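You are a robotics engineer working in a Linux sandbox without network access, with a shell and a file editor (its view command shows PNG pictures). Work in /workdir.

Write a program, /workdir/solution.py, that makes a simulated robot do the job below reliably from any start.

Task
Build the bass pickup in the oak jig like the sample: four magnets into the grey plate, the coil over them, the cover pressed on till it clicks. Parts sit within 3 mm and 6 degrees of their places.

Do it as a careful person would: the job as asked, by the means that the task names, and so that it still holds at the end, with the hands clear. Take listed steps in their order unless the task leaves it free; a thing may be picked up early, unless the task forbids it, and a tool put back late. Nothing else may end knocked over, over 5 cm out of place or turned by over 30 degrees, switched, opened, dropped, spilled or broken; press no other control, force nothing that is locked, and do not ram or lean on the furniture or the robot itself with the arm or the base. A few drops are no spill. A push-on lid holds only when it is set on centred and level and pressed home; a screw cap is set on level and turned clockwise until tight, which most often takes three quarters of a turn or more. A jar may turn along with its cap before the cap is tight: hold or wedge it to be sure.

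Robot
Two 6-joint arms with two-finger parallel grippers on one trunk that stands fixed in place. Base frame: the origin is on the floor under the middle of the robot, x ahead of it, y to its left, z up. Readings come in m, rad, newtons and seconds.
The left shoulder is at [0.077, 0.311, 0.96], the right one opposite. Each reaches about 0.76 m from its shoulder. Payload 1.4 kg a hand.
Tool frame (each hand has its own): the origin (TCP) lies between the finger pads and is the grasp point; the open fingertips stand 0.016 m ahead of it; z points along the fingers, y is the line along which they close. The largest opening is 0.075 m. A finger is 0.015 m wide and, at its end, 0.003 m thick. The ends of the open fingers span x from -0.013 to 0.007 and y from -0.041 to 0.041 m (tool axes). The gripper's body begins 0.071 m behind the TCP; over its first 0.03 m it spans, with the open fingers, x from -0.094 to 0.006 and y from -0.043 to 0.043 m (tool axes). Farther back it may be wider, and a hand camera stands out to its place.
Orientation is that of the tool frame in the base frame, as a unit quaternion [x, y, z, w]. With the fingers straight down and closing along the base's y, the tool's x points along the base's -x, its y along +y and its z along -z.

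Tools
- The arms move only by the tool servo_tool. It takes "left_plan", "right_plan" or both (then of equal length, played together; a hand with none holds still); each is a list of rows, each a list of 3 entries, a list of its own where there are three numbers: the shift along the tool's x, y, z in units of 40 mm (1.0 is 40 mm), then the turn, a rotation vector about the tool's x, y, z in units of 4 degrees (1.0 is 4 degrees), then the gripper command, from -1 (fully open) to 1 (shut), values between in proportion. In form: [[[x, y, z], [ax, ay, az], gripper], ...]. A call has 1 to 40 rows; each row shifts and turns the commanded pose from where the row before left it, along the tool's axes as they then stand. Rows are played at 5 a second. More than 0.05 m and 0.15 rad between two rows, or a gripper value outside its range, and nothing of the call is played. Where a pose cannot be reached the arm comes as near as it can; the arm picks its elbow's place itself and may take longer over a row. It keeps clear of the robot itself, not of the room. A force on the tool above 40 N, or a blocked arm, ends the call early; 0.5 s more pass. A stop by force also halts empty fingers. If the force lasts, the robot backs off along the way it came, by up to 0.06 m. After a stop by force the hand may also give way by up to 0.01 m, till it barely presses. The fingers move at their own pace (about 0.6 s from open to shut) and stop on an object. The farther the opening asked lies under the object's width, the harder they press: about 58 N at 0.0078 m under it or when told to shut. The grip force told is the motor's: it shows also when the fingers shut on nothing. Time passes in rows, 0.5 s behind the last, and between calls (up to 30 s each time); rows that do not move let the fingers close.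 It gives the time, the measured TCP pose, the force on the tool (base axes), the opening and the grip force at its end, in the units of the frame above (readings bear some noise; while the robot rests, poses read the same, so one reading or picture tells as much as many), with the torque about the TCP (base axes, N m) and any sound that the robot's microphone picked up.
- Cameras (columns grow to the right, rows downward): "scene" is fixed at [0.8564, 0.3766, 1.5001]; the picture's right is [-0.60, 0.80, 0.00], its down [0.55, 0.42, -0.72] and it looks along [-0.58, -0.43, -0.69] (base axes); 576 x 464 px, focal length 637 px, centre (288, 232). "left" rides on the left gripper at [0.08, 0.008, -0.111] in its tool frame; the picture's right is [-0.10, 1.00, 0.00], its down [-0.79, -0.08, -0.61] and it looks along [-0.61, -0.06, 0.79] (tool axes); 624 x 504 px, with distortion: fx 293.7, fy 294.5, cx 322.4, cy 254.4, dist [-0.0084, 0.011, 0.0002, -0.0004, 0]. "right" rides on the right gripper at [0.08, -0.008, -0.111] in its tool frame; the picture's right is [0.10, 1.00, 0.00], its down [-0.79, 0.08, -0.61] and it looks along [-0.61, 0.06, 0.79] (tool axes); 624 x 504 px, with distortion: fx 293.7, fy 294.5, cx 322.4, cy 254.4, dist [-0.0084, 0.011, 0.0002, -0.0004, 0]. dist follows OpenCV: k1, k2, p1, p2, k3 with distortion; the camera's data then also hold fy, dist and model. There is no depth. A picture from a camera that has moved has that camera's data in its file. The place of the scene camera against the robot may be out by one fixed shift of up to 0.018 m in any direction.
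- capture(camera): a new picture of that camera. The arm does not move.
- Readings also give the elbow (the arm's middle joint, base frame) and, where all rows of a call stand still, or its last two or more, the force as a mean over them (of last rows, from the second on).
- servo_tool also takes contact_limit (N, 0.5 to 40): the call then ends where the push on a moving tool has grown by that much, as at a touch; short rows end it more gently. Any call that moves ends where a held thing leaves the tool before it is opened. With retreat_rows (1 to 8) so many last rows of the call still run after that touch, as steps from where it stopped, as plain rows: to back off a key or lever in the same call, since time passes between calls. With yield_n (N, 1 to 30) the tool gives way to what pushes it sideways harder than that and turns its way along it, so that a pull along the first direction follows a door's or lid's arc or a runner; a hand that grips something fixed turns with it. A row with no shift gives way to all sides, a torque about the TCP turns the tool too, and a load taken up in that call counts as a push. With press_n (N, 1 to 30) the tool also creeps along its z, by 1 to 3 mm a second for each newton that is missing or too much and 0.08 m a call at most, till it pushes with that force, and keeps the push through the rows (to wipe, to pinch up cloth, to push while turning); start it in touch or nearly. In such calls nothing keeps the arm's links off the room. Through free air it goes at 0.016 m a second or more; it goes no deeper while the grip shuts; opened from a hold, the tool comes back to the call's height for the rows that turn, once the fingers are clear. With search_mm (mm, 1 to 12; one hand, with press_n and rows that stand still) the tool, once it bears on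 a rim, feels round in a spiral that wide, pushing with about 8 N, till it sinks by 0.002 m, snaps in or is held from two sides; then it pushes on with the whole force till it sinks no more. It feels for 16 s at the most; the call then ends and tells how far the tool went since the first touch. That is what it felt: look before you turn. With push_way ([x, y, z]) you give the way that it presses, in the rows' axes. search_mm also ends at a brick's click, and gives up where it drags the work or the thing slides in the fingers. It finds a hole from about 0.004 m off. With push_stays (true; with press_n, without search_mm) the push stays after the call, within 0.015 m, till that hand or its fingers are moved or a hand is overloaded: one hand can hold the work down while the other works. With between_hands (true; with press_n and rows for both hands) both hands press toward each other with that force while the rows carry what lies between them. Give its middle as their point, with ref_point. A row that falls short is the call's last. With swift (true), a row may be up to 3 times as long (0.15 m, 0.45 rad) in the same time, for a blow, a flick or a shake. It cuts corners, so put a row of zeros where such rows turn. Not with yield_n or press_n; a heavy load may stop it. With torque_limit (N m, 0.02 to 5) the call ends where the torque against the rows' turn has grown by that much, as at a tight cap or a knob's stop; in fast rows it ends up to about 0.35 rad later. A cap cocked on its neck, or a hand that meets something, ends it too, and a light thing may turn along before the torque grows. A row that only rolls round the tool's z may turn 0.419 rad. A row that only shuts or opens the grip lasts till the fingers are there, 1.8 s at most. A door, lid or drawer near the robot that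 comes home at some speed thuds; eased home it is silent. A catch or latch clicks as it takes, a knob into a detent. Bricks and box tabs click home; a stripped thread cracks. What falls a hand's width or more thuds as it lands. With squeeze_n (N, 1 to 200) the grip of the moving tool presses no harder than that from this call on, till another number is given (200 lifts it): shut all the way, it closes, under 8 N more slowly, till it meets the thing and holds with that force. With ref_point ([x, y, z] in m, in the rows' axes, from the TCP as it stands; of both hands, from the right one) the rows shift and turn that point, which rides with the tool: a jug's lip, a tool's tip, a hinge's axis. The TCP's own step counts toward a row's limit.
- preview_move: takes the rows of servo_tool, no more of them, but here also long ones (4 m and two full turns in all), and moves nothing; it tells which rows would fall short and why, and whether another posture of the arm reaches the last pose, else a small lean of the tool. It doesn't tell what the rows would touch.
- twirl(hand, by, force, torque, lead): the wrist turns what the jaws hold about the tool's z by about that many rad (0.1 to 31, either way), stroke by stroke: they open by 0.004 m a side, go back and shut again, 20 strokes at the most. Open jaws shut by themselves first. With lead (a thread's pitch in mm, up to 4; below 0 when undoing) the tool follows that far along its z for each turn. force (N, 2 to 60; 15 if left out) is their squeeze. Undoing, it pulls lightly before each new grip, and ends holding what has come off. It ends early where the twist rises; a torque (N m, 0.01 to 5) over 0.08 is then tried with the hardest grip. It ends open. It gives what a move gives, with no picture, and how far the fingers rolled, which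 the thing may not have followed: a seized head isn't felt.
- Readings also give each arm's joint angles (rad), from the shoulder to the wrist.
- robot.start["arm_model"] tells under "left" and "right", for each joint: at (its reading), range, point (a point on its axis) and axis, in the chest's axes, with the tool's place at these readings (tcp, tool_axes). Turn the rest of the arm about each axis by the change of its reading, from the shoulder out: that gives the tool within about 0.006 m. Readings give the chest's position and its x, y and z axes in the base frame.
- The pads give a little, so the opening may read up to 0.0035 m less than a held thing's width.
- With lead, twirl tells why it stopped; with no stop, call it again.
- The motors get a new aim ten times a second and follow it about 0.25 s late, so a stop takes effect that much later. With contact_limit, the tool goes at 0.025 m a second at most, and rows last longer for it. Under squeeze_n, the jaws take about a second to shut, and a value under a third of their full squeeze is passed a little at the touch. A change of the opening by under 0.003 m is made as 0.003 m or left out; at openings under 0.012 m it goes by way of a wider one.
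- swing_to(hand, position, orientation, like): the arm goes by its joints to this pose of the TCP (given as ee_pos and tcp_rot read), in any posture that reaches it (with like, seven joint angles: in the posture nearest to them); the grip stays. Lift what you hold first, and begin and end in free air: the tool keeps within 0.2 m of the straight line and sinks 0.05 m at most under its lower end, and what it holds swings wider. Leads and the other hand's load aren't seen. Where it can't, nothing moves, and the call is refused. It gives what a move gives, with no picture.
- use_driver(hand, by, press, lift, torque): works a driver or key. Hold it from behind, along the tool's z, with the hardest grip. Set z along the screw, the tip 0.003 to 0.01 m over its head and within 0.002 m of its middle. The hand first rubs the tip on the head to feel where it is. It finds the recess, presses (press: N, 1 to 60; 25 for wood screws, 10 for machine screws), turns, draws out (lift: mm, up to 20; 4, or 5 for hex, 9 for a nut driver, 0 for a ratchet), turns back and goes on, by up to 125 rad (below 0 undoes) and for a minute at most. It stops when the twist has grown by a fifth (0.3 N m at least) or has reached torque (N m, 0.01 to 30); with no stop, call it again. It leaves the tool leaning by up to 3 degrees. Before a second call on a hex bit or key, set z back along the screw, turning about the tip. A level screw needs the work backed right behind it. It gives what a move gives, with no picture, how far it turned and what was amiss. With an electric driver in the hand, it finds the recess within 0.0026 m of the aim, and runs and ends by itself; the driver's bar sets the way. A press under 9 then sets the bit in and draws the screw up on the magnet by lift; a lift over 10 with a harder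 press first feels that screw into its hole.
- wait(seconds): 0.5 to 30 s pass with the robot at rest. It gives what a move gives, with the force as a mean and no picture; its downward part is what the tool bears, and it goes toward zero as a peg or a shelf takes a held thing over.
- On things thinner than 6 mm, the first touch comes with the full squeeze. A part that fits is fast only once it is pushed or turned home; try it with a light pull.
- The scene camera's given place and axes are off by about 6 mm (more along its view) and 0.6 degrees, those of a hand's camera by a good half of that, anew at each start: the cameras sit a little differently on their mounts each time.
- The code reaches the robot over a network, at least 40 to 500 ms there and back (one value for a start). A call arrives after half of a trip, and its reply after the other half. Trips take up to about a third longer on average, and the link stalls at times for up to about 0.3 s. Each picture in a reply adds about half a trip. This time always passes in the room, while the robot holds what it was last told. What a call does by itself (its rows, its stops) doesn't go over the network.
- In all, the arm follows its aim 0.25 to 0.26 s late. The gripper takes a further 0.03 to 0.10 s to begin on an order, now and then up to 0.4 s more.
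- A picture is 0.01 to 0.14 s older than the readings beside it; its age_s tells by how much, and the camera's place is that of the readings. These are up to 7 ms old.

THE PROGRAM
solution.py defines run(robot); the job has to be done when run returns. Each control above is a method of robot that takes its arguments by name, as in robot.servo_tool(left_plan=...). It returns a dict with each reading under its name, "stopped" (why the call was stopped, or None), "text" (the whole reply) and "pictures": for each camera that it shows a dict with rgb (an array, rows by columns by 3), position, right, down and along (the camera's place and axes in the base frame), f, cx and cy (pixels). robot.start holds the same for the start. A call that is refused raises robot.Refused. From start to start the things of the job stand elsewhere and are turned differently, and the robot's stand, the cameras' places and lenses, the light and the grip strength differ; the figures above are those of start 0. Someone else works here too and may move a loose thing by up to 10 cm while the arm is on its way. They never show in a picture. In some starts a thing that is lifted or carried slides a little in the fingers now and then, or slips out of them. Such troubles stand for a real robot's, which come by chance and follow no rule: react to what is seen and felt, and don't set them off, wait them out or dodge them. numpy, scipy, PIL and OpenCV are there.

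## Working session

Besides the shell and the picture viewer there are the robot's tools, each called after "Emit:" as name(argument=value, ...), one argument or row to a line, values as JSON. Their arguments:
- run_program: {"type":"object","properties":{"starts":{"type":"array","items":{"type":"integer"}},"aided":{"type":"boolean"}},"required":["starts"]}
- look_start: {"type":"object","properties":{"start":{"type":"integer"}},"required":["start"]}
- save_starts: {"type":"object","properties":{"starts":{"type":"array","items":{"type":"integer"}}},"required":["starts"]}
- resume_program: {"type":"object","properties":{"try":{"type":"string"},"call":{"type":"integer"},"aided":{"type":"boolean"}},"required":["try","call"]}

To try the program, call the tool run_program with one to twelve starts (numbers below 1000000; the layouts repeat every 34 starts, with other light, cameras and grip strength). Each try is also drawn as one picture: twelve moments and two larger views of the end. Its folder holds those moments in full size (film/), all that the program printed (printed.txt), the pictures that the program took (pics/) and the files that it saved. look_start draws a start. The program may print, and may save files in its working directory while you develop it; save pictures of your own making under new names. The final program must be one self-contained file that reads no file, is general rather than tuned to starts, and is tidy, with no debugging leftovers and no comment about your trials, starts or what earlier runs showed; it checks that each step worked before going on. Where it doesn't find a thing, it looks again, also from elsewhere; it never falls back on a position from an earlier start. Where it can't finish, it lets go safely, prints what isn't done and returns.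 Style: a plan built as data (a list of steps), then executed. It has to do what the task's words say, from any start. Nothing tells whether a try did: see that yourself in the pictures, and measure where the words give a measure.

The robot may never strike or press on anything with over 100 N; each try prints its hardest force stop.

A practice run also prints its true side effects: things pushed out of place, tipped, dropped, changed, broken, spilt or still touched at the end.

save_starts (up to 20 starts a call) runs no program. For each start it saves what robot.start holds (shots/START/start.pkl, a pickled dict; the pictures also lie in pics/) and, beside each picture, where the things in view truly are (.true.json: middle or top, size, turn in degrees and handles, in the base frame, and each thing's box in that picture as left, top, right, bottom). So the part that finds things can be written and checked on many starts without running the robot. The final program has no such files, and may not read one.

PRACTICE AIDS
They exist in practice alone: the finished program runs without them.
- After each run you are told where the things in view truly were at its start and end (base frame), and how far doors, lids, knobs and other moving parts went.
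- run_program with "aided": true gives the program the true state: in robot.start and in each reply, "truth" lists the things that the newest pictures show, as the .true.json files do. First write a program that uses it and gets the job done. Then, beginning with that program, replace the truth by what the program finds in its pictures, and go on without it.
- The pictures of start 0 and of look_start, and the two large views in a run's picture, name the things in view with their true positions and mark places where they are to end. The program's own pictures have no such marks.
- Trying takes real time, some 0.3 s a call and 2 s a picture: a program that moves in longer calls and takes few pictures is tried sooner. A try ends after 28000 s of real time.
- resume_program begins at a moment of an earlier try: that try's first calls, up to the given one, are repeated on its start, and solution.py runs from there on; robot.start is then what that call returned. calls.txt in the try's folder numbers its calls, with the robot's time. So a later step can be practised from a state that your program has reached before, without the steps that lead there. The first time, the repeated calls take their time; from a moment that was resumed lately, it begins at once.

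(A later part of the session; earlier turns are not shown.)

```bash
cd /workdir && sed -n 1245,1465p solution.py
```

```text
        things = [thing for rating, thing in guesses if rating > 0.5 and rests(thing)][:24]
        support = [sum(sighting.found for view in views if (sighting := self.spot(view, thing, 6 * MM))) for thing in things]
        if max(support, default=0) > 1:
            thing = things[np.argmax(support)]
            sightings = sum(self.sight(view, thing, 6 * MM) for view in views if view in self.world.views)
            if sightings and self.confirm(thing, views):
                self.loose.append(thing)

    def shows_seated(self, view, thing):
        """Whether a part shows in its seat; a magnet's end has to be about as bright as those of its neighbours."""
        if not self.sight(view, thing, 0):
            return False
        ends = [np.median(view.picture.shades(inverse(view.camera) @ other.pose, 1 * MM, 2.5 * MM))
                for other in (thing, *self.put.values()) if other.shape is MAGNET and other in view.sightings]
        return thing.shape is not MAGNET or ends[0] > 0.55 * max(ends)

    def guesses(self, name, views):
        """Where the part for this seat may be: where it was put, and for a magnet wherever its end has leant to since."""
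        yield self.put.get(name) or self.seated(name)
        if name in self.put and SEATS[name] is MAGNET:
            ends = [Thing(MAGNET, view.camera @ frame) for view in views for _, frame, _ in view.picture.search(
                MAGNET, inverse(view.camera) @ self.seat(name), (8 * MM, 8 * MM), [0], view.picture.hidden([]))[:1]]
            yield from (one for one, other in itertools.combinations(ends, 2) if np.linalg.norm(one.xy - other.xy) < 2 * MM)

    def inspect(self, wanted=frozenset(SEATS)):
        """Looks at the jig from one side after another, till the wanted seats show filled; gives the views."""
        def filled(name):
            for thing in self.guesses(name, views):
                if sum(self.shows_seated(view, thing) for view in views) >= (1 if thing is self.put.get(name) else 2):
                    self.fitted[name] = self.put[name] = thing
                    return True
            return False

        views = []
        for _ in range(3):
            views += filter(None, [self.look_at(self.jig.pose[:3, 3], 0.21, earlier=views)])
            self.fitted = {}
            if "coil" in self.put and not filled("coil") and filled("cover"):       # it hides the other parts
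                self.fitted = dict(self.put)
            elif all([filled(hole) for hole in range(4)]):
                filled("coil")
            if wanted <= set(self.fitted):
                break
        return views

    def take_stock(self, views=()):
        """Finds out anew where all parts are, beginning with these views if there are any."""
        views = list(views)
        if not views:
            views = self.inspect()
            self.loose = [thing for thing in self.loose
                          if any(thing in view.sightings for view in views) or self.confirm(thing, views)]
        for spots, arm in [((), self.arms[0]), *itertools.product(OVERVIEWS[::-1], self.arms)]:
            views += self.overview(arm, spots)
            for shape in (SAMPLE, *PARTS):
                self.find(shape, views)
                if self.put and shape in (COIL, COVER) and self.missing(shape) > 0:
                    self.find_askew(shape, views)
                if self.fallen:     # it may hide parts in the jig till it is lifted off
                    self.fitted = dict(self.put)
                    return
            if all(self.missing(shape) <= 0 for shape in PARTS):
                return
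        raise Trouble("not to be seen: " + ", ".join(shape.name for shape in PARTS if self.missing(shape) > 0))


# ---------------------------------------------------------------- handling the parts

class Job(Lookout):
    """Takes the parts to their seats."""

    def __init__(self, robot):
        super().__init__(robot)
        self.area = None        # corners of the part of the bench where things were found
        self.order = None       # the holes in the order in which they are filled
        self.setbacks = 0       # failures since the last success; they vary the choice of posture
        self.presses = 0        # how often the cover has been pressed
        self.chance = np.random.default_rng(0)
        self.jammed = self.clicked = self.clear = False

    def survey(self):
        self.take_stock([] if self.jig else self.calibrate())
        places = np.array([thing.xy for thing in self.things])
        self.area = places.min(0), places.max(0)
        self.bench.map(self.things)
        hold, hardness = replace(HOLDS[MAGNET][0], shifts=(0,)), []
        for hole, neighbour in ((3, 2), (0, 1)):
            others = [*filter(None, (self.jig, self.sample)), Thing(MAGNET, self.seat(neighbour))]
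            ways = [postures(arm, self.bench, others, hold, self.seat(hole), hold.grasps()[0]) for arm in self.arms]
            hardness.append(min(way.cost for way in itertools.chain(*ways)))
        self.order = (0, 1, 2, 3) if hardness[0] < hardness[1] else (3, 2, 1, 0)

    def transfer(self, thing, source, goal):
        """The best way to take a part from one frame to another."""
        others = [other for other in self.things if other is not thing]
        ways = []
        for arm, hold in itertools.product(self.arms, HOLDS[thing.shape]):
            grasps, awkward = hold.grasps()
            extras = awkward + 0.2 * (arm is not self.working) + 0.5 * self.setbacks * self.chance.random(len(grasps))
            takes, puts = (postures(arm, self.bench, others, hold, frame, grasps) for frame in (source, goal))
            ways += [Transfer(0.7 * take.cost + put.cost + extra, arm, hold, grasp, take, put)
                     for grasp, take, put, extra in zip(grasps, takes, puts, extras)]
        return min(ways, key=lambda way: way.cost)

    def free_spots(self, shape, others):
        """Poses on the bench with room for a part beside these things, among the places where things were found."""
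        (near, right), (_, left) = self.area
        xs, ys = np.arange(near, self.jig.xy[0], 15 * MM), np.arange(right, left, 15 * MM)
        spots = np.array(list(itertools.product(xs, ys, [TABLE])))
        space = np.min([self.bench.gap(other, spots) for other in others], 0) - shape.size[0] / 2
        merit = np.minimum(space, 40 * MM) - 0.15 * np.linalg.norm(spots[:, :2] - [max(0.38, near + 0.02), 0], axis=1)
        chosen = []
        for spot in spots[np.argsort(-merit)][space[np.argsort(-merit)] > 6 * MM]:
            if len(chosen) < 4 and all(np.linalg.norm(spot - other) > 50 * MM for other in chosen):
                chosen.append(spot)
        yaws = [0] if shape.round else np.arange(0, 180, 30) * DEG
        return [level(spot + [0, 0, shape.size[2]], yaw) for spot in chosen for yaw in yaws]

    def aim_at(self, arm, target, points, accuracy, tries, watch=None):
        """Repeats a descent onto target() till these points of the tool arrive within the accuracy; gives the last view."""
        for turn in range(tries):
            arm.descend(target(), watch.pose[:3, 2] if watch else np.array([0, 0, 1]))
            view = self.observe(arm, target=watch)
            miss = apply(arm.tool, points) - apply(target(), points)
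            close = np.linalg.norm(miss[:, :2], axis=1).max() < accuracy and abs(miss[:, 2].mean()) < 2 * MM
            arm.learn(target(), 0.3 if close else 0.6 if turn == 0 else 0.45)
            if close:
                break
        return view

    def pick(self, thing, way):
        arm, shape = way.arm, thing.shape
        tips = np.array([[0, 0, 11 * MM]])
        above = shape.size[2] - way.hold.tips + 5 * MM
        play = way.take.opening - way.hold.width

        def target(height=0.0):
            return thing.pose @ raised(way.take.turn @ way.grasp, height)

        views = []
        self.confirm(thing, views, 1, [arm])
        for other in self.loose:
            near = min(np.linalg.norm(other.xy - spot.xy) for spot in (thing, self.jig)) < 0.17
            if near and not any(other in view.sightings for view in views) and not self.confirm(other, views):
                raise Trouble(f"a {other.shape.name} is no longer where it was")
        self.call_in(arm)
        self.travel(arm, arm.along(target(above + 15 * MM)), way.take.opening)
        self.observe(arm, target=thing)
        view = self.aim_at(arm, lambda: target(above), tips, 0.3 * play, 4, thing)
        if thing in self.loose and thing not in view.sightings:
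            self.travel(arm, arm.along(target(above + 15 * MM)))
            if thing not in self.observe(arm, target=thing).sightings:
                raise Trouble(f"the {shape.name} is no longer where it was")
        self.aim_at(arm, target, tips, 2.2 * MM, 3, thing)
        arm.relax()
        arm.play(grip=0, rest=5)
        self.forget(thing)
        slip = as_six(way.grasp @ inverse(arm.tool) @ thing.pose @ way.take.turn)
        seat = inverse(way.grasp) @ motion(slip * [0, 1, 0, 1, 0, 1])     # the pads centre and square the part
        arm.load = Load(shape, way.hold, seat)
        arm.rise(35 * MM)

    def release(self, arm, opening):
        arm.relax()
        arm.load = None
        arm.play(grip=opening, rest=4)
        arm.rise(30 * MM)

    def set_down(self, arm, frame, posture):
        """Stands the part that the hand holds on the bench."""
        shape = arm.load.shape

        def target(height=0.0):
            return raised(frame @ posture.turn @ inverse(arm.load.seat), height)

        self.travel(arm, arm.along(target(28 * MM)))
        self.aim_at(arm, lambda: target(9 * MM), arm.load.seat[None, :3, 3], 4 * MM, 2)
        arm.sink(14 * MM)
        rest = arm.tool @ arm.load.seat
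        thing = Thing(shape, level((*rest[:2, 3], frame[2, 3]), yaw_of(rest)))
        self.release(arm, posture.opening)
        self.loose.append(thing)
        if thing not in self.observe(arm, target=thing).sightings and not self.confirm(thing, []):
            raise Trouble(f"the {shape.name} does not stand where it was put down")
        return thing

    def insert(self, way, name):
        """Lowers the part that the hand holds into its seat, and lets go."""
        arm, shape = way.arm, way.arm.load.shape
        entry = ENTRIES[shape]
        ends = apply(arm.load.seat, np.outer((-1, 1), (0 if shape.round else HOLES[-1], 0, 0)) - [0, 0, shape.size[2]])
        hunt = Hunt(way.grasp)

        def target(height):
            seat = self.seat(name)
            if shape is COVER:      # it has to fit over the coil as well as over the magnets
                seat = seat @ motion(as_six(inverse(seat) @ self.put["coil"].pose) * [0, 0, 0.6, 0.4, 0.6, 0])
            return raised(seat @ way.put.turn @ pose((*hunt.offset, 0)) @ inverse(arm.load.seat), height)

        def miss():
            return apply(arm.tool, ends) - apply(target(0), ends)

        def over_seat():
            return miss()[:, 2].mean()

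        for turn in range(6):
            if turn == 0 or shape is COIL:
                self.travel(arm, arm.along(target(max(entry.hover, 18 * MM) + 12 * MM)))
                self.observe(arm)
            self.aim_at(arm, lambda: target(entry.hover), ends, 0.9 * MM, 5)
            aimed, patience = miss(), 3
            # Where the part stops short of its seat but not on the rim, a joint may only have stuck.
            while patience > 0 and (height := over_seat()) > 2 * MM and not -1 * MM < height - entry.first < 2.5 * MM:
                arm.sink(height + 2 * MM, entry.urge, DRIFT)
                if over_seat() > entry.first and np.linalg.norm((miss() - aimed)[:, :2].mean(0)) > DRIFT:
                    break
                if over_seat() > height - 1 * MM:
                    patience = patience - 1 if height > entry.first + 4.5 * MM else 0
            self.observe(arm, 3)
            # The cover has more play on the coil than on the magnets.
            off_centre = shape is COVER and np.linalg.norm(miss()[:, :2], axis=1).max() > 1.2 * MM
```

Emit:
run_program(
  starts=[399,400,401,402,403,404,405,406,407,408],
)

```text
start 399: the program ran to its end; ended at 534 s after 303 calls; force stops 0; side effects: none; picture: runs/064_start399/film.png
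truly, at the start (base frame, m): copper coil middle [0.46, 0.208, 0.806], turned 66.0 degrees; rod magnet middle [0.321, 0.274, 0.81], turned -36.0 degrees; rod magnet middle [0.331, 0.074, 0.81], turned 145.0 degrees; rod magnet middle [0.398, 0.116, 0.81], turned 113.0 degrees; rod magnet middle [0.371, 0.074, 0.81], turned 26.0 degrees; black pickup cover middle [0.349, 0.221, 0.808], turned 21.0 degrees; mounted sample pickup middle [0.43, -0.1, 0.814], turned -90.0 degrees; mahogany offcut middle [0.63, -0.14, 0.822], turned -90.0 degrees; grey bobbin plate middle [0.435, 0.05, 0.817], turned -90.0 degrees; ink pad lid middle [0.535, -0.015, 0.814], turned to -0.0 degrees (shut 0.0, open 115.0); black ink pad middle [0.537, -0.015, 0.806], turned -90.0 degrees; rubber stamp middle [0.55, 0.09, 0.839], turned -90.0 degrees; maple finish sample middle [0.62, 0.27, 0.806], turned -86.0 degrees; sanding block middle [0.71, -0.01, 0.815], turned 0.0 degrees; white index card middle [0.58, 0.41, 0.8], turned -90.0 degrees
truly, at the end (base frame, m): copper coil middle [0.435, 0.048, 0.827], turned 90.0 degrees; rod magnet middle [0.435, 0.059, 0.826], turned -136.0 degrees; rod magnet middle [0.435, 0.078, 0.826], turned 146.0 degrees; rod magnet middle [0.435, 0.021, 0.826], turned 43.0 degrees; rod magnet middle [0.435, 0.04, 0.826], turned 45.0 degrees; black pickup cover middle [0.435, 0.05, 0.829], turned -90.0 degrees; white index card middle [0.58, 0.41, 0.8], turned -90.0 degrees
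truly, parts that move: ink pad lid turns from 0 (shut) to 115 (open) degrees: -0 at the start, -0 to -0 on the way, -0 at the end

start 400: the program ran to its end; ended at 695 s after 377 calls; force stops 0; side effects: none; picture: runs/064_start400/film.png
truly, at the start (base frame, m): copper coil middle [0.55, 0.303, 0.806], turned -116.0 degrees; rod magnet middle [0.466, 0.128, 0.81], turned 160.0 degrees; rod magnet middle [0.405, 0.214, 0.81], turned 142.0 degrees; rod magnet middle [0.382, 0.108, 0.81], turned -102.0 degrees; rod magnet middle [0.431, 0.136, 0.81], turned 102.0 degrees; black pickup cover middle [0.42, -0.063, 0.808], turned -44.0 degrees; mounted sample pickup middle [0.53, -0.1, 0.814], turned -90.0 degrees; mahogany offcut middle [0.73, -0.14, 0.822], turned -90.0 degrees; grey bobbin plate middle [0.535, 0.05, 0.817], turned -90.0 degrees; ink pad lid middle [0.635, -0.015, 0.814], turned to -0.0 degrees (shut 0.0, open 115.0); black ink pad middle [0.637, -0.015, 0.806], turned -90.0 degrees; rubber stamp middle [0.65, 0.09, 0.839], turned -90.0 degrees
truly, at the end (base frame, m): copper coil middle [0.535, 0.051, 0.827], turned 90.0 degrees; rod magnet middle [0.536, 0.022, 0.826], turned 131.0 degrees; rod magnet middle [0.536, 0.078, 0.826], turned 142.0 degrees; rod magnet middle [0.535, 0.04, 0.826], turned 100.0 degrees; rod magnet middle [0.536, 0.059, 0.826], turned -58.0 degrees; black pickup cover middle [0.536, 0.05, 0.829], turned -90.0 degrees
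truly, parts that move: ink pad lid turns from 0 (shut) to 115 (open) degrees: -0 at the start, -0 to -0 on the way, -0 at the end; control plate volume knob turns from 0 (shut) to 300 (open) degrees: 0 at the start, 0 to 0 on the way, 0 at the end; control plate tone knob turns from 0 (shut) to 300 (open) degrees: 0 at the start, 0 to 0 on the way, 0 at the end

start 401: the program ran to its end; ended at 647 s after 341 calls; force stops 0; side effects: none; picture: runs/064_start401/film.png
truly, at the start (base frame, m): copper coil middle [0.392, -0.05, 0.806], turned 47.0 degrees; rod magnet middle [0.428, 0.076, 0.81], turned -38.0 degrees; rod magnet middle [0.377, 0.125, 0.81], turned 78.0 degrees; rod magnet middle [0.393, 0.041, 0.81], turned 16.0 degrees; rod magnet middle [0.36, 0.227, 0.81], turned 11.0 degrees; black pickup cover middle [0.515, 0.281, 0.808], turned 151.0 degrees; mounted sample pickup middle [0.48, -0.1, 0.814], turned -90.0 degrees; mahogany offcut middle [0.68, -0.14, 0.822], turned -90.0 degrees; grey bobbin plate middle [0.485, 0.05, 0.817], turned -90.0 degrees; ink pad lid middle [0.585, -0.015, 0.814], turned to -0.0 degrees (shut 0.0, open 115.0); black ink pad middle [0.587, -0.015, 0.806], turned -90.0 degrees; rubber stamp middle [0.6, 0.09, 0.839], turned -90.0 degrees; white index card middle [0.63, 0.41, 0.8], turned -90.0 degrees; maple finish sample middle [0.67, 0.27, 0.806], turned -86.0 degrees
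truly, at the end (base frame, m): copper coil middle [0.485, 0.051, 0.827], turned 90.0 degrees; rod magnet middle [0.486, 0.079, 0.826], turned 171.0 degrees; rod magnet middle [0.486, 0.022, 0.826], turned -125.0 degrees; rod magnet middle [0.486, 0.06, 0.826], turned 37.0 degrees; rod magnet middle [0.485, 0.041, 0.826], turned 21.0 degrees; black pickup cover middle [0.486, 0.05, 0.829], turned 90.0 degrees
truly, parts that move: ink pad lid turns from 0 (shut) to 115 (open) degrees: -0 at the start, -0 to -0 on the way, -0 at the end; control plate volume knob turns from 0 (shut) to 300 (open) degrees: 0 at the start, 0 to 0 on the way, 0 at the end; control plate tone knob turns from 0 (shut) to 300 (open) degrees: 0 at the start, 0 to 0 on the way, 0 at the end

start 402: the program ran to its end; ended at 627 s after 307 calls; force stops 0; side effects: none; picture: runs/064_start402/film.png
truly, at the start (base frame, m): copper coil middle [0.363, 0.079, 0.806], turned -125.0 degrees; rod magnet middle [0.273, -0.105, 0.81], turned 175.0 degrees; rod magnet middle [0.439, -0.002, 0.81], turned 138.0 degrees; rod magnet middle [0.395, 0.207, 0.81], turned 27.0 degrees; rod magnet middle [0.407, 0.009, 0.81], turned -166.0 degrees; black pickup cover middle [0.296, -0.196, 0.808], turned -93.0 degrees; grey bobbin plate middle [0.435, -0.1, 0.817], turned -90.0 degrees; mounted sample pickup middle [0.43, -0.25, 0.814], turned -90.0 degrees; ink pad lid middle [0.535, -0.165, 0.814], turned to -0.0 degrees (shut 0.0, open 115.0); rubber stamp middle [0.55, -0.06, 0.839], turned -90.0 degrees; black ink pad middle [0.537, -0.165, 0.806], turned -90.0 degrees; white index card middle [0.58, 0.26, 0.8], turned -90.0 degrees; maple finish sample middle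 [0.62, 0.12, 0.806], turned -86.0 degrees
truly, at the end (base frame, m): copper coil middle [0.435, -0.099, 0.827], turned -90.0 degrees; rod magnet middle [0.435, -0.09, 0.826], turned 90.0 degrees; rod magnet middle [0.435, -0.128, 0.826], turned -71.0 degrees; rod magnet middle [0.435, -0.071, 0.826], turned 151.0 degrees; rod magnet middle [0.435, -0.109, 0.826], turned -33.0 degrees; black pickup cover middle [0.435, -0.1, 0.829], turned -90.0 degrees; mounted sample pickup middle [0.43, -0.25, 0.814], turned -90.0 degrees
truly, parts that move: ink pad lid turns from 0 (shut) to 115 (open) degrees: -0 at the start, -0 to -0 on the way, -0 at the end; control plate volume knob turns from 0 (shut) to 300 (open) degrees: 0 at the start, 0 to 0 on the way, 0 at the end

start 403: the program ran to its end; ended at 813 s after 400 calls; force stops 0; side effects: none; picture: runs/064_start403/film.png
truly, at the start (base frame, m): copper coil middle [0.425, 0.198, 0.806], turned 144.0 degrees; rod magnet middle [0.428, 0.134, 0.81], turned -70.0 degrees; rod magnet middle [0.31, -0.085, 0.81], turned 15.0 degrees; rod magnet middle [0.427, 0.277, 0.81], turned 38.0 degrees; rod magnet middle [0.425, -0.029, 0.81], turned 20.0 degrees; black pickup cover middle [0.363, -0.04, 0.808], turned 101.0 degrees; white index card middle [0.63, 0.41, 0.8], turned -90.0 degrees
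truly, at the end (base frame, m): copper coil middle [0.486, 0.049, 0.827], turned 91.0 degrees; rod magnet middle [0.486, 0.04, 0.826], turned -72.0 degrees; rod magnet middle [0.486, 0.058, 0.826], turned -111.0 degrees; rod magnet middle [0.486, 0.02, 0.826], turned -143.0 degrees; rod magnet middle [0.486, 0.078, 0.826], turned -107.0 degrees; black pickup cover middle [0.486, 0.049, 0.829], turned 91.0 degrees
truly, parts that move: ink pad lid turns from 0 (shut) to 115 (open) degrees: -0 at the start, -0 to -0 on the way, -0 at the end
Trouble: a coil is no longer where it was

start 404: the program ran to its end; ended at 1172 s after 619 calls; force stops 0; side effects: none; picture: runs/064_start404/film.png
truly, at the start (base frame, m): copper coil middle [0.445, 0.044, 0.806], turned -94.0 degrees; rod magnet middle [0.631, 0.124, 0.81], turned -1.0 degrees; rod magnet middle [0.426, -0.031, 0.81], turned -107.0 degrees; rod magnet middle [0.523, 0.008, 0.81], turned 58.0 degrees; rod magnet middle [0.514, -0.139, 0.81], turned -37.0 degrees; black pickup cover middle [0.425, -0.12, 0.808], turned -76.0 degrees; mounted sample pickup middle [0.58, -0.2, 0.814], turned -90.0 degrees; grey bobbin plate middle [0.585, -0.05, 0.817], turned -90.0 degrees; ink pad lid middle [0.685, -0.115, 0.814], turned to -0.0 degrees (shut 0.0, open 115.0); black ink pad middle [0.687, -0.115, 0.806], turned -90.0 degrees
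truly, at the end (base frame, m): copper coil middle [0.585, -0.048, 0.827], turned 89.0 degrees; rod magnet middle [0.585, -0.078, 0.826], turned 73.0 degrees; rod magnet middle [0.585, -0.04, 0.826], turned -45.0 degrees; rod magnet middle [0.586, -0.021, 0.826], turned 26.0 degrees; rod magnet middle [0.585, -0.059, 0.826], turned 26.0 degrees; black pickup cover middle [0.585, -0.05, 0.829], turned -91.0 degrees
truly, parts that move: ink pad lid turns from 0 (shut) to 115 (open) degrees: -0 at the start, -0 to -0 on the way, -0 at the end; control plate volume knob turns from 0 (shut) to 300 (open) degrees: 0 at the start, 0 to 0 on the way, 0 at the end; control plate tone knob turns from 0 (shut) to 300 (open) degrees: 0 at the start, 0 to 0 on the way, 0 at the end
Trouble: a coil is no longer where it was
Trouble: the coil is not in the fingers
Trouble: the cover does not go in

start 405: the program ran to its end; ended at 543 s after 290 calls; force stops 0; side effects: none; picture: runs/064_start405/film.png
truly, at the start (base frame, m): copper coil middle [0.325, -0.166, 0.806], turned -150.0 degrees; rod magnet middle [0.449, 0.124, 0.81], turned -170.0 degrees; rod magnet middle [0.335, -0.009, 0.81], turned 10.0 degrees; rod magnet middle [0.303, -0.01, 0.81], turned 100.0 degrees; rod magnet middle [0.303, -0.063, 0.81], turned 73.0 degrees; black pickup cover middle [0.326, 0.033, 0.808], turned 2.0 degrees; mounted sample pickup middle [0.43, -0.2, 0.814], turned -90.0 degrees; grey bobbin plate middle [0.435, -0.05, 0.817], turned -90.0 degrees; ink pad lid middle [0.535, -0.115, 0.814], turned to -0.0 degrees (shut 0.0, open 115.0); black ink pad middle [0.537, -0.115, 0.806], turned -90.0 degrees; rubber stamp middle [0.55, -0.01, 0.839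], turned -90.0 degrees; mahogany offcut middle [0.63, -0.24, 0.822], turned -90.0 degrees; maple finish sample middle [0.62, 0.17, 0.806], turned -86.0 degrees
truly, at the end (base frame, m): copper coil middle [0.433, -0.049, 0.827], turned -90.0 degrees; rod magnet middle [0.434, -0.078, 0.826], turned -134.0 degrees; rod magnet middle [0.434, -0.059, 0.826], turned -18.0 degrees; rod magnet middle [0.434, -0.021, 0.826], turned 102.0 degrees; rod magnet middle [0.434, -0.04, 0.826], turned -135.0 degrees; black pickup cover middle [0.435, -0.05, 0.829], turned 90.0 degrees; mounted sample pickup middle [0.43, -0.2, 0.814], turned -90.0 degrees
truly, parts that move: ink pad lid turns from 0 (shut) to 115 (open) degrees: -0 at the start, -0 to -0 on the way, -0 at the end; control plate volume knob turns from 0 (shut) to 300 (open) degrees: 0 at the start, 0 to 0 on the way, 0 at the end

start 406: the program ran to its end; ended at 662 s after 359 calls; force stops 0; side effects: none; picture: runs/064_start406/film.png
truly, at the start (base frame, m): copper coil middle [0.359, -0.191, 0.806], turned 49.0 degrees; rod magnet middle [0.404, -0.083, 0.81], turned -107.0 degrees; rod magnet middle [0.374, -0.074, 0.81], turned -12.0 degrees; rod magnet middle [0.383, -0.274, 0.81], turned -109.0 degrees; rod magnet middle [0.524, -0.048, 0.81], turned -8.0 degrees; black pickup cover middle [0.433, 0.028, 0.808], turned -8.0 degrees; mounted sample pickup middle [0.48, -0.3, 0.814], turned -90.0 degrees; grey bobbin plate middle [0.485, -0.15, 0.817], turned -90.0 degrees; ink pad lid middle [0.585, -0.215, 0.814], turned to -0.0 degrees (shut 0.0, open 115.0); black ink pad middle [0.587, -0.215, 0.806], turned -90.0 degrees; rubber stamp middle [0.6, -0.11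, 0.839], turned -90.0 degrees; white index card middle [0.63, 0.21, 0.8], turned -90.0 degrees; mahogany offcut middle [0.68, -0.34, 0.822], turned -90.0 degrees
truly, at the end (base frame, m): copper coil middle [0.485, -0.148, 0.827], turned 89.0 degrees; rod magnet middle [0.485, -0.159, 0.826], turned 41.0 degrees; rod magnet middle [0.485, -0.121, 0.826], turned 144.0 degrees; rod magnet middle [0.485, -0.14, 0.826], turned 88.0 degrees; rod magnet middle [0.485, -0.178, 0.826], turned 0.0 degrees; black pickup cover middle [0.485, -0.15, 0.829], turned 89.0 degrees; mounted sample pickup middle [0.48, -0.3, 0.814], turned -90.0 degrees; grey bobbin plate middle [0.485, -0.15, 0.817], turned -90.0 degrees
truly, parts that move: ink pad lid turns from 0 (shut) to 115 (open) degrees: -0 at the start, -0 to -0 on the way, -0 at the end
Trouble: a coil is no longer where it was

start 407: the program ran to its end; ended at 582 s after 310 calls; force stops 0; side effects: none; picture: runs/064_start407/film.png
truly, at the start (base frame, m): copper coil middle [0.383, -0.062, 0.806], turned 89.0 degrees; rod magnet middle [0.348, -0.021, 0.81], turned 121.0 degrees; rod magnet middle [0.313, 0.021, 0.81], turned 15.0 degrees; rod magnet middle [0.39, 0.127, 0.81], turned 45.0 degrees; rod magnet middle [0.361, 0.028, 0.81], turned 86.0 degrees; black pickup cover middle [0.458, 0.058, 0.808], turned 47.0 degrees; grey bobbin plate middle [0.485, -0.1, 0.817], turned -90.0 degrees; mounted sample pickup middle [0.48, -0.25, 0.814], turned -90.0 degrees; ink pad lid middle [0.585, -0.165, 0.814], turned to -0.0 degrees (shut 0.0, open 115.0); rubber stamp middle [0.6, -0.06, 0.839], turned -90.0 degrees; black ink pad middle [0.587, -0.165, 0.806], turned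 -90.0 degrees
truly, at the end (base frame, m): rod magnet middle [0.485, -0.071, 0.826], turned 113.0 degrees; rod magnet middle [0.485, -0.09, 0.826], turned 145.0 degrees; rod magnet middle [0.485, -0.128, 0.826], turned 26.0 degrees; rod magnet middle [0.485, -0.109, 0.826], turned -144.0 degrees; black pickup cover middle [0.485, -0.1, 0.829], turned 90.0 degrees; mounted sample pickup middle [0.48, -0.25, 0.814], turned -90.0 degrees
truly, parts that move: ink pad lid turns from 0 (shut) to 115 (open) degrees: -0 at the start, -0 to -0 on the way, -0 at the end; control plate volume knob turns from 0 (shut) to 300 (open) degrees: 0 at the start, 0 to 0 on the way, 0 at the end

start 408: the program ran to its end; ended at 814 s after 356 calls; force stops 0; side effects: none; picture: runs/064_start408/film.png
truly, at the start (base frame, m): copper coil middle [0.442, -0.042, 0.806], turned 60.0 degrees; rod magnet middle [0.544, 0.148, 0.81], turned -148.0 degrees; rod magnet middle [0.378, -0.026, 0.81], turned 38.0 degrees; rod magnet middle [0.403, 0.044, 0.81], turned -91.0 degrees; rod magnet middle [0.557, 0.098, 0.81], turned -76.0 degrees; black pickup cover middle [0.447, 0.182, 0.808], turned -73.0 degrees; grey bobbin plate middle [0.535, 0.0, 0.817], turned -90.0 degrees; mounted sample pickup middle [0.53, -0.15, 0.814], turned -90.0 degrees; rubber stamp middle [0.65, 0.04, 0.839], turned -90.0 degrees; ink pad lid middle [0.635, -0.065, 0.814], turned to -0.0 degrees (shut 0.0, open 115.0); black ink pad middle [0.637, -0.065, 0.806], turned -90.0 degrees
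truly, at the end (base frame, m): copper coil middle [0.535, 0.0, 0.827], turned 91.0 degrees; rod magnet middle [0.536, -0.028, 0.826], turned 141.0 degrees; rod magnet middle [0.535, 0.01, 0.826], turned 121.0 degrees; rod magnet middle [0.536, -0.009, 0.826], turned -24.0 degrees; rod magnet middle [0.536, 0.029, 0.826], turned -77.0 degrees; black pickup cover middle [0.535, 0.0, 0.829], turned -89.0 degrees
truly, parts that move: ink pad lid turns from 0 (shut) to 115 (open) degrees: -0 at the start, -0 to -0 on the way, -0 at the end
```

```bash
cd /workdir && cat fsheet.py | head -30; for r in 062_start384 063_start393 063_start395 064_start403 064_start404 064_start406; do echo $r; ls runs/$r/film | tr '\n' ' '; echo; done; head -5 runs/064_start404/calls.txt | cut -c1-250
```

```text
import sys,glob,json,re,numpy as np,cv2
# fsheet.py run x,y out cols half scale call...   crops of the program's own pictures round the jig
run=sys.argv[1];xy=[float(v) for v in sys.argv[2].split(',')];out=sys.argv[3];n=int(sys.argv[4]);half=int(sys.argv[5]);k=float(sys.argv[6])
files={int(re.match(r'\d+',f.split('/')[-1]).group()):f for f in glob.glob(f'runs/{run}/pics/*.png') if 'scene' not in f}
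calls=[]
for a in sys.argv[7:]:
    if '-' in a:
        lo,hi=map(int,a.split('-'));calls+=[c for c in sorted(files) if lo<=c<=hi]
    else: calls.append(max(c for c in files if c<=int(a)))
T=[]
for c in calls:
    f=files[c];p=json.load(open(f[:-3]+'json'));im=cv2.imread(f)
    d=np.array([*xy,0.825])-p['position'];z=d@p['along'];m=np.array([p['cx']+p['f']*(d@p['right'])/z,p['cy']+p['f']*(d@p['down'])/z])
    w=(im[...,2].astype(int)-im[...,0]>55);yy,xx=np.mgrid[:w.shape[0],:w.shape[1]]
    for _ in range(2):
        s=w&(np.hypot(xx-m[0],yy-m[1])<90);m=np.array([xx[s].mean(),yy[s].mean()]) if s.any() else m
    m=np.clip(m,0,[623,503]).astype(int)
    t=cv2.resize(cv2.copyMakeBorder(im,half,half,half,half,0)[m[1]:m[1]+2*half,m[0]:m[0]+2*half],None,fx=k,fy=k,interpolation=cv2.INTER_CUBIC)
    cv2.putText(t,str(c),(4,16),0,0.55,(0,0,255),2);T.append(t)
T+=[T[0]*0]*(-len(T)%n)
cv2.imwrite(f'view/{out}.png',np.vstack([np.hstack(T[i:i+n]) for i in range(0,len(T),n)]))
print(calls)
062_start384
00_0s.png 01_22s.png 02_69s.png 03_112s.png 04_178s.png 05_222s.png 06_326s.png 07_416s.png 08_587s.png 09_725s.png 10_959s.png 11_1047s.png 
063_start393
00_0s.png 01_34s.png 02_51s.png 03_89s.png 04_148s.png 05_206s.png 06_267s.png 07_315s.png 08_397s.png 09_498s.png 10_582s.png 11_712s.png 
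063_start395
00_0s.png 01_24s.png 02_64s.png 03_104s.png 04_162s.png 05_214s.png 06_287s.png 07_365s.png 08_456s.png 09_591s.png 10_790s.png 11_948s.png 
064_start403
00_0s.png 01_22s.png 02_52s.png 03_94s.png 04_154s.png 05_202s.png 06_252s.png 07_325s.png 08_412s.png 09_548s.png 10_681s.png 11_813s.png 
064_start404
00_0s.png 01_32s.png 02_77s.png 03_132s.png 04_189s.png 05_236s.png 06_356s.png 07_443s.png 08_569s.png 09_758s.png 10_1047s.png 11_1172s.png 
064_start406
00_0s.png 01_32s.png 02_57s.png 03_87s.png 04_134s.png 05_188s.png 06_235s.png 07_303s.png 08_377s.png 09_440s.png 10_546s.png 11_662s.png 
1 3.6 s servo_tool
2 4.4 s swing_to
3 8.5 s servo_tool
4 9.3 s swing_to
5 13.9 s servo_tool
```

View /workdir/runs/064_start404/film.png

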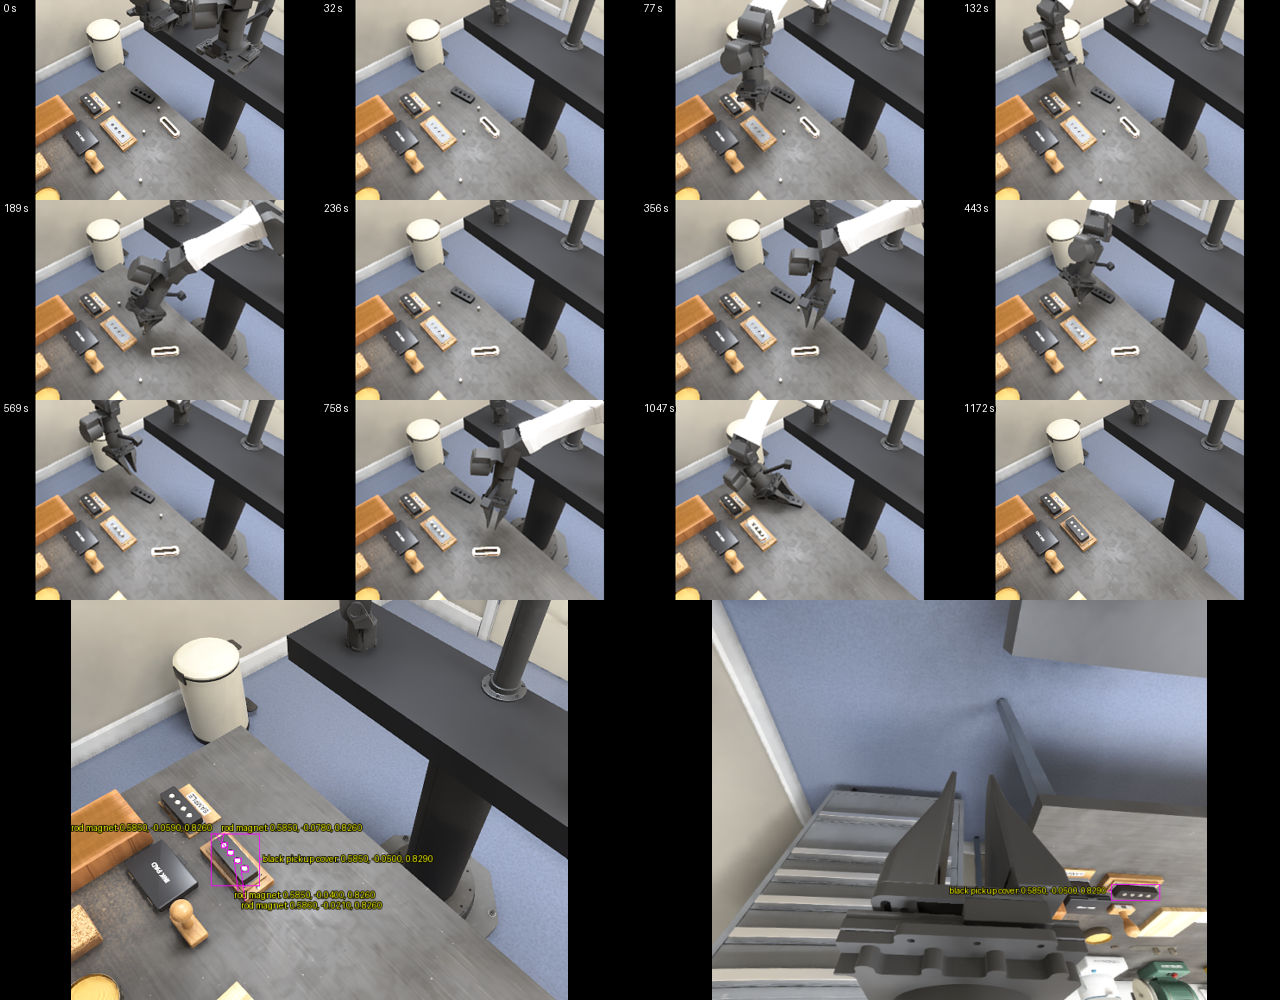

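```bash
cd /workdir && python3 - <<'P'
import glob,cv2,numpy as np
rows=[]
for r in "062_start384 062_start388 063_start393 063_start395 064_start403 064_start406".split():
    fs=sorted(glob.glob(f'runs/{r}/film/*.png'))
    ims=[]
    for i in (0,3,4,5,6,8):
        im=cv2.resize(cv2.imread(fs[i]),(288,232),interpolation=cv2.INTER_AREA)
        cv2.putText(im,r[-3:]+' '+fs[i].split('_')[-1][:-4],(3,14),0,0.5,(0,0,255),2);ims.append(im)
    rows.append(np.hstack(ims))
cv2.imwrite('view/moved.png',np.vstack(rows))
P
```

```text
(no output)
```

View /workdir/view/moved.png

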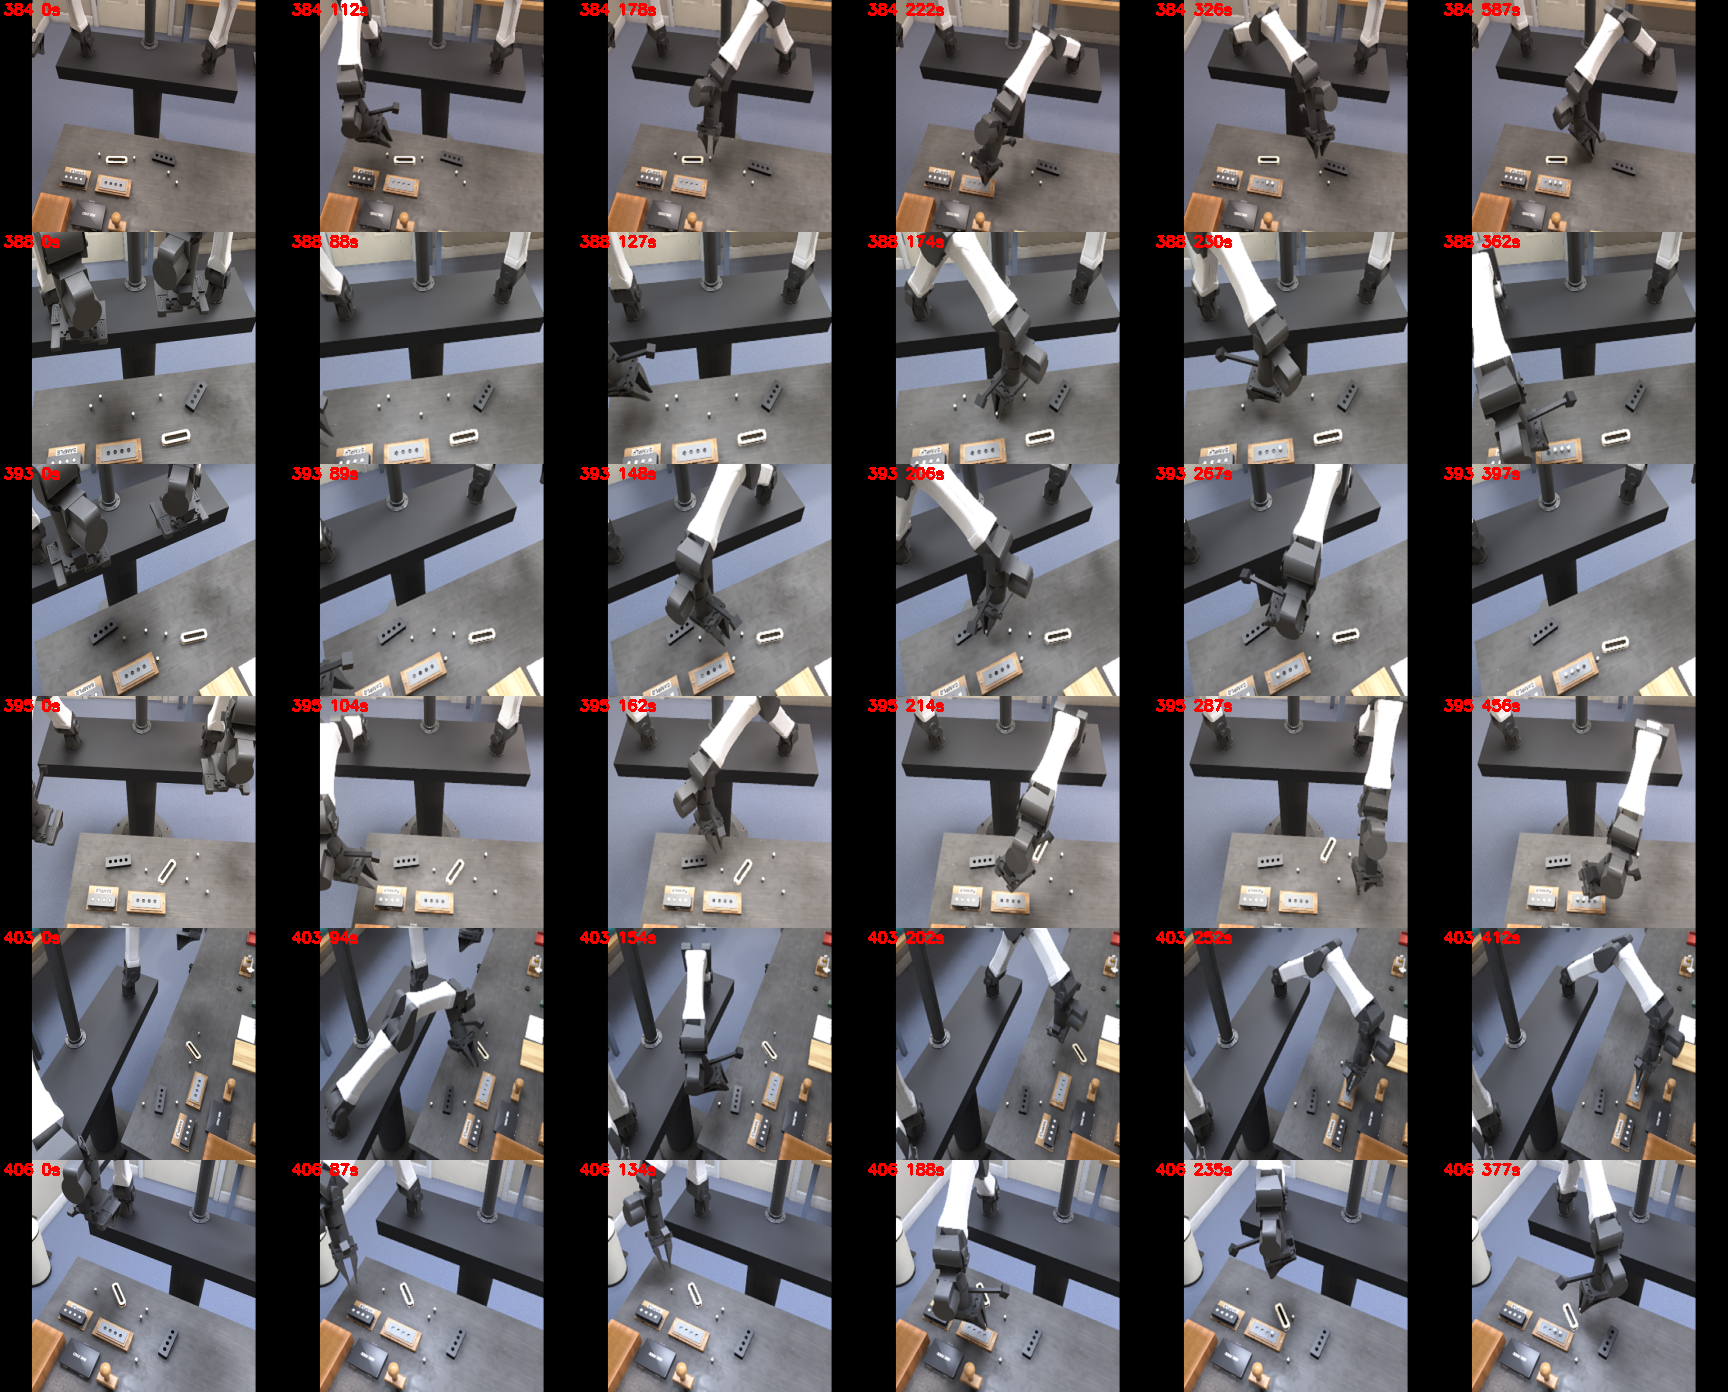

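View /workdir/runs/064_start407/film.png

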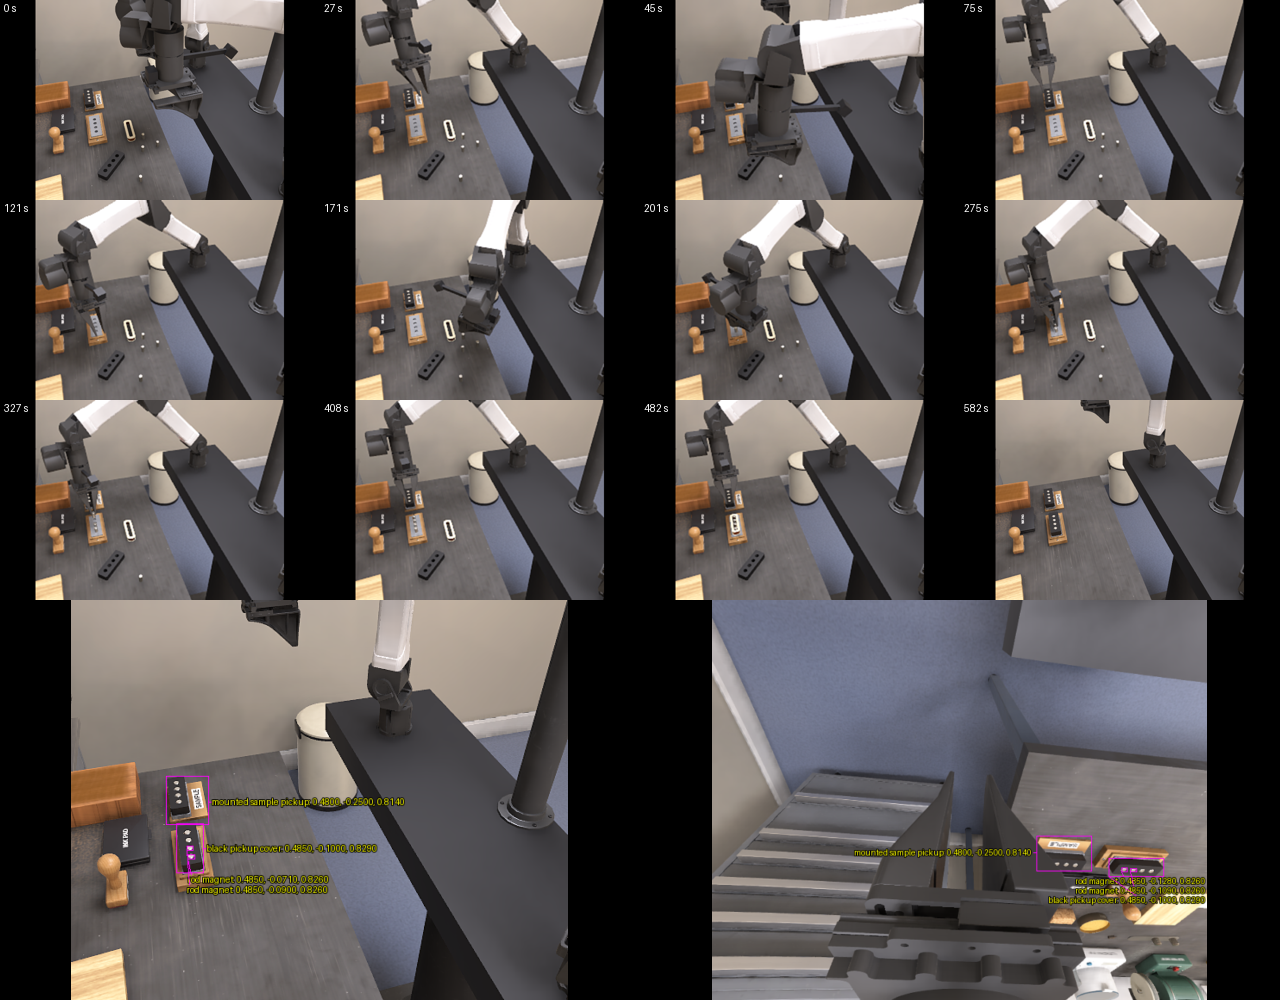

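```bash
cd /workdir && cmp solution.py runs/064_start408/solution.py && echo same && python3 -m pyflakes solution.py 2>&1 | head; grep -n '#' solution.py | grep -iE 'start [0-9]|trial|run[s ]|earlier run|try [0-9]|debug|todo' ; grep -nE 'print\(|open\(|import ' solution.py; sed -n 1222,1246p solution.py
```

```text
same
python3.13: No module named pyflakes
7:import functools
8:import itertools
9:from collections import Counter
10:from dataclasses import dataclass, replace
11:from typing import Callable
13:import cv2
14:import numpy as np
15:from scipy.spatial.transform import Rotation
1666:        print("Trouble:", trouble)
1684:            print("Not done:", "; ".join(step.name for step in steps if not step.done()))
                if view in self.world.views:
                    self.sight(view, thing, 7 * MM)
            if shape is SAMPLE:
                self.sample = thing
            else:
                self.loose.append(thing)

    def find_askew(self, shape, views):
        """Looks for a part that has fallen onto something, by the pose that suits all these views best."""
        def rests(thing):
            shell = apply(thing.pose, shape.shell)
            gaps = [self.bench.gap(other, shell).min() for other in self.things]
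            return abs(min(shell[:, 2].min() - TABLE, *gaps)) < 8 * MM

        tilts = pose(turn=np.array(list(itertools.product((0, -25, 25), (0, -14, 14), [0]))) * DEG)
        guesses = []
        for view in views:
            mask = view.picture.hidden([])
            for (_, frame), tilt, nearer in itertools.product(self.hints(view, shape)[:2], tilts, (0.04, 0.11, 0.18)):
                start = pose(-nearer * frame[:3, 3]) @ frame @ tilt
                sighting = view.picture.fit(shape, start, np.array([0.15] * 3 + [8 * MM] * 3), mask, 6)
                guesses.append((sighting.found * sighting.seen, Thing(shape, view.camera @ sighting.pose, askew=True)))
        guesses.sort(key=lambda guess: -guess[0])
        things = [thing for rating, thing in guesses if rating > 0.5 and rests(thing)][:24]
        support = [sum(sighting.found for view in views if (sighting := self.spot(view, thing, 6 * MM))) for thing in things]
```

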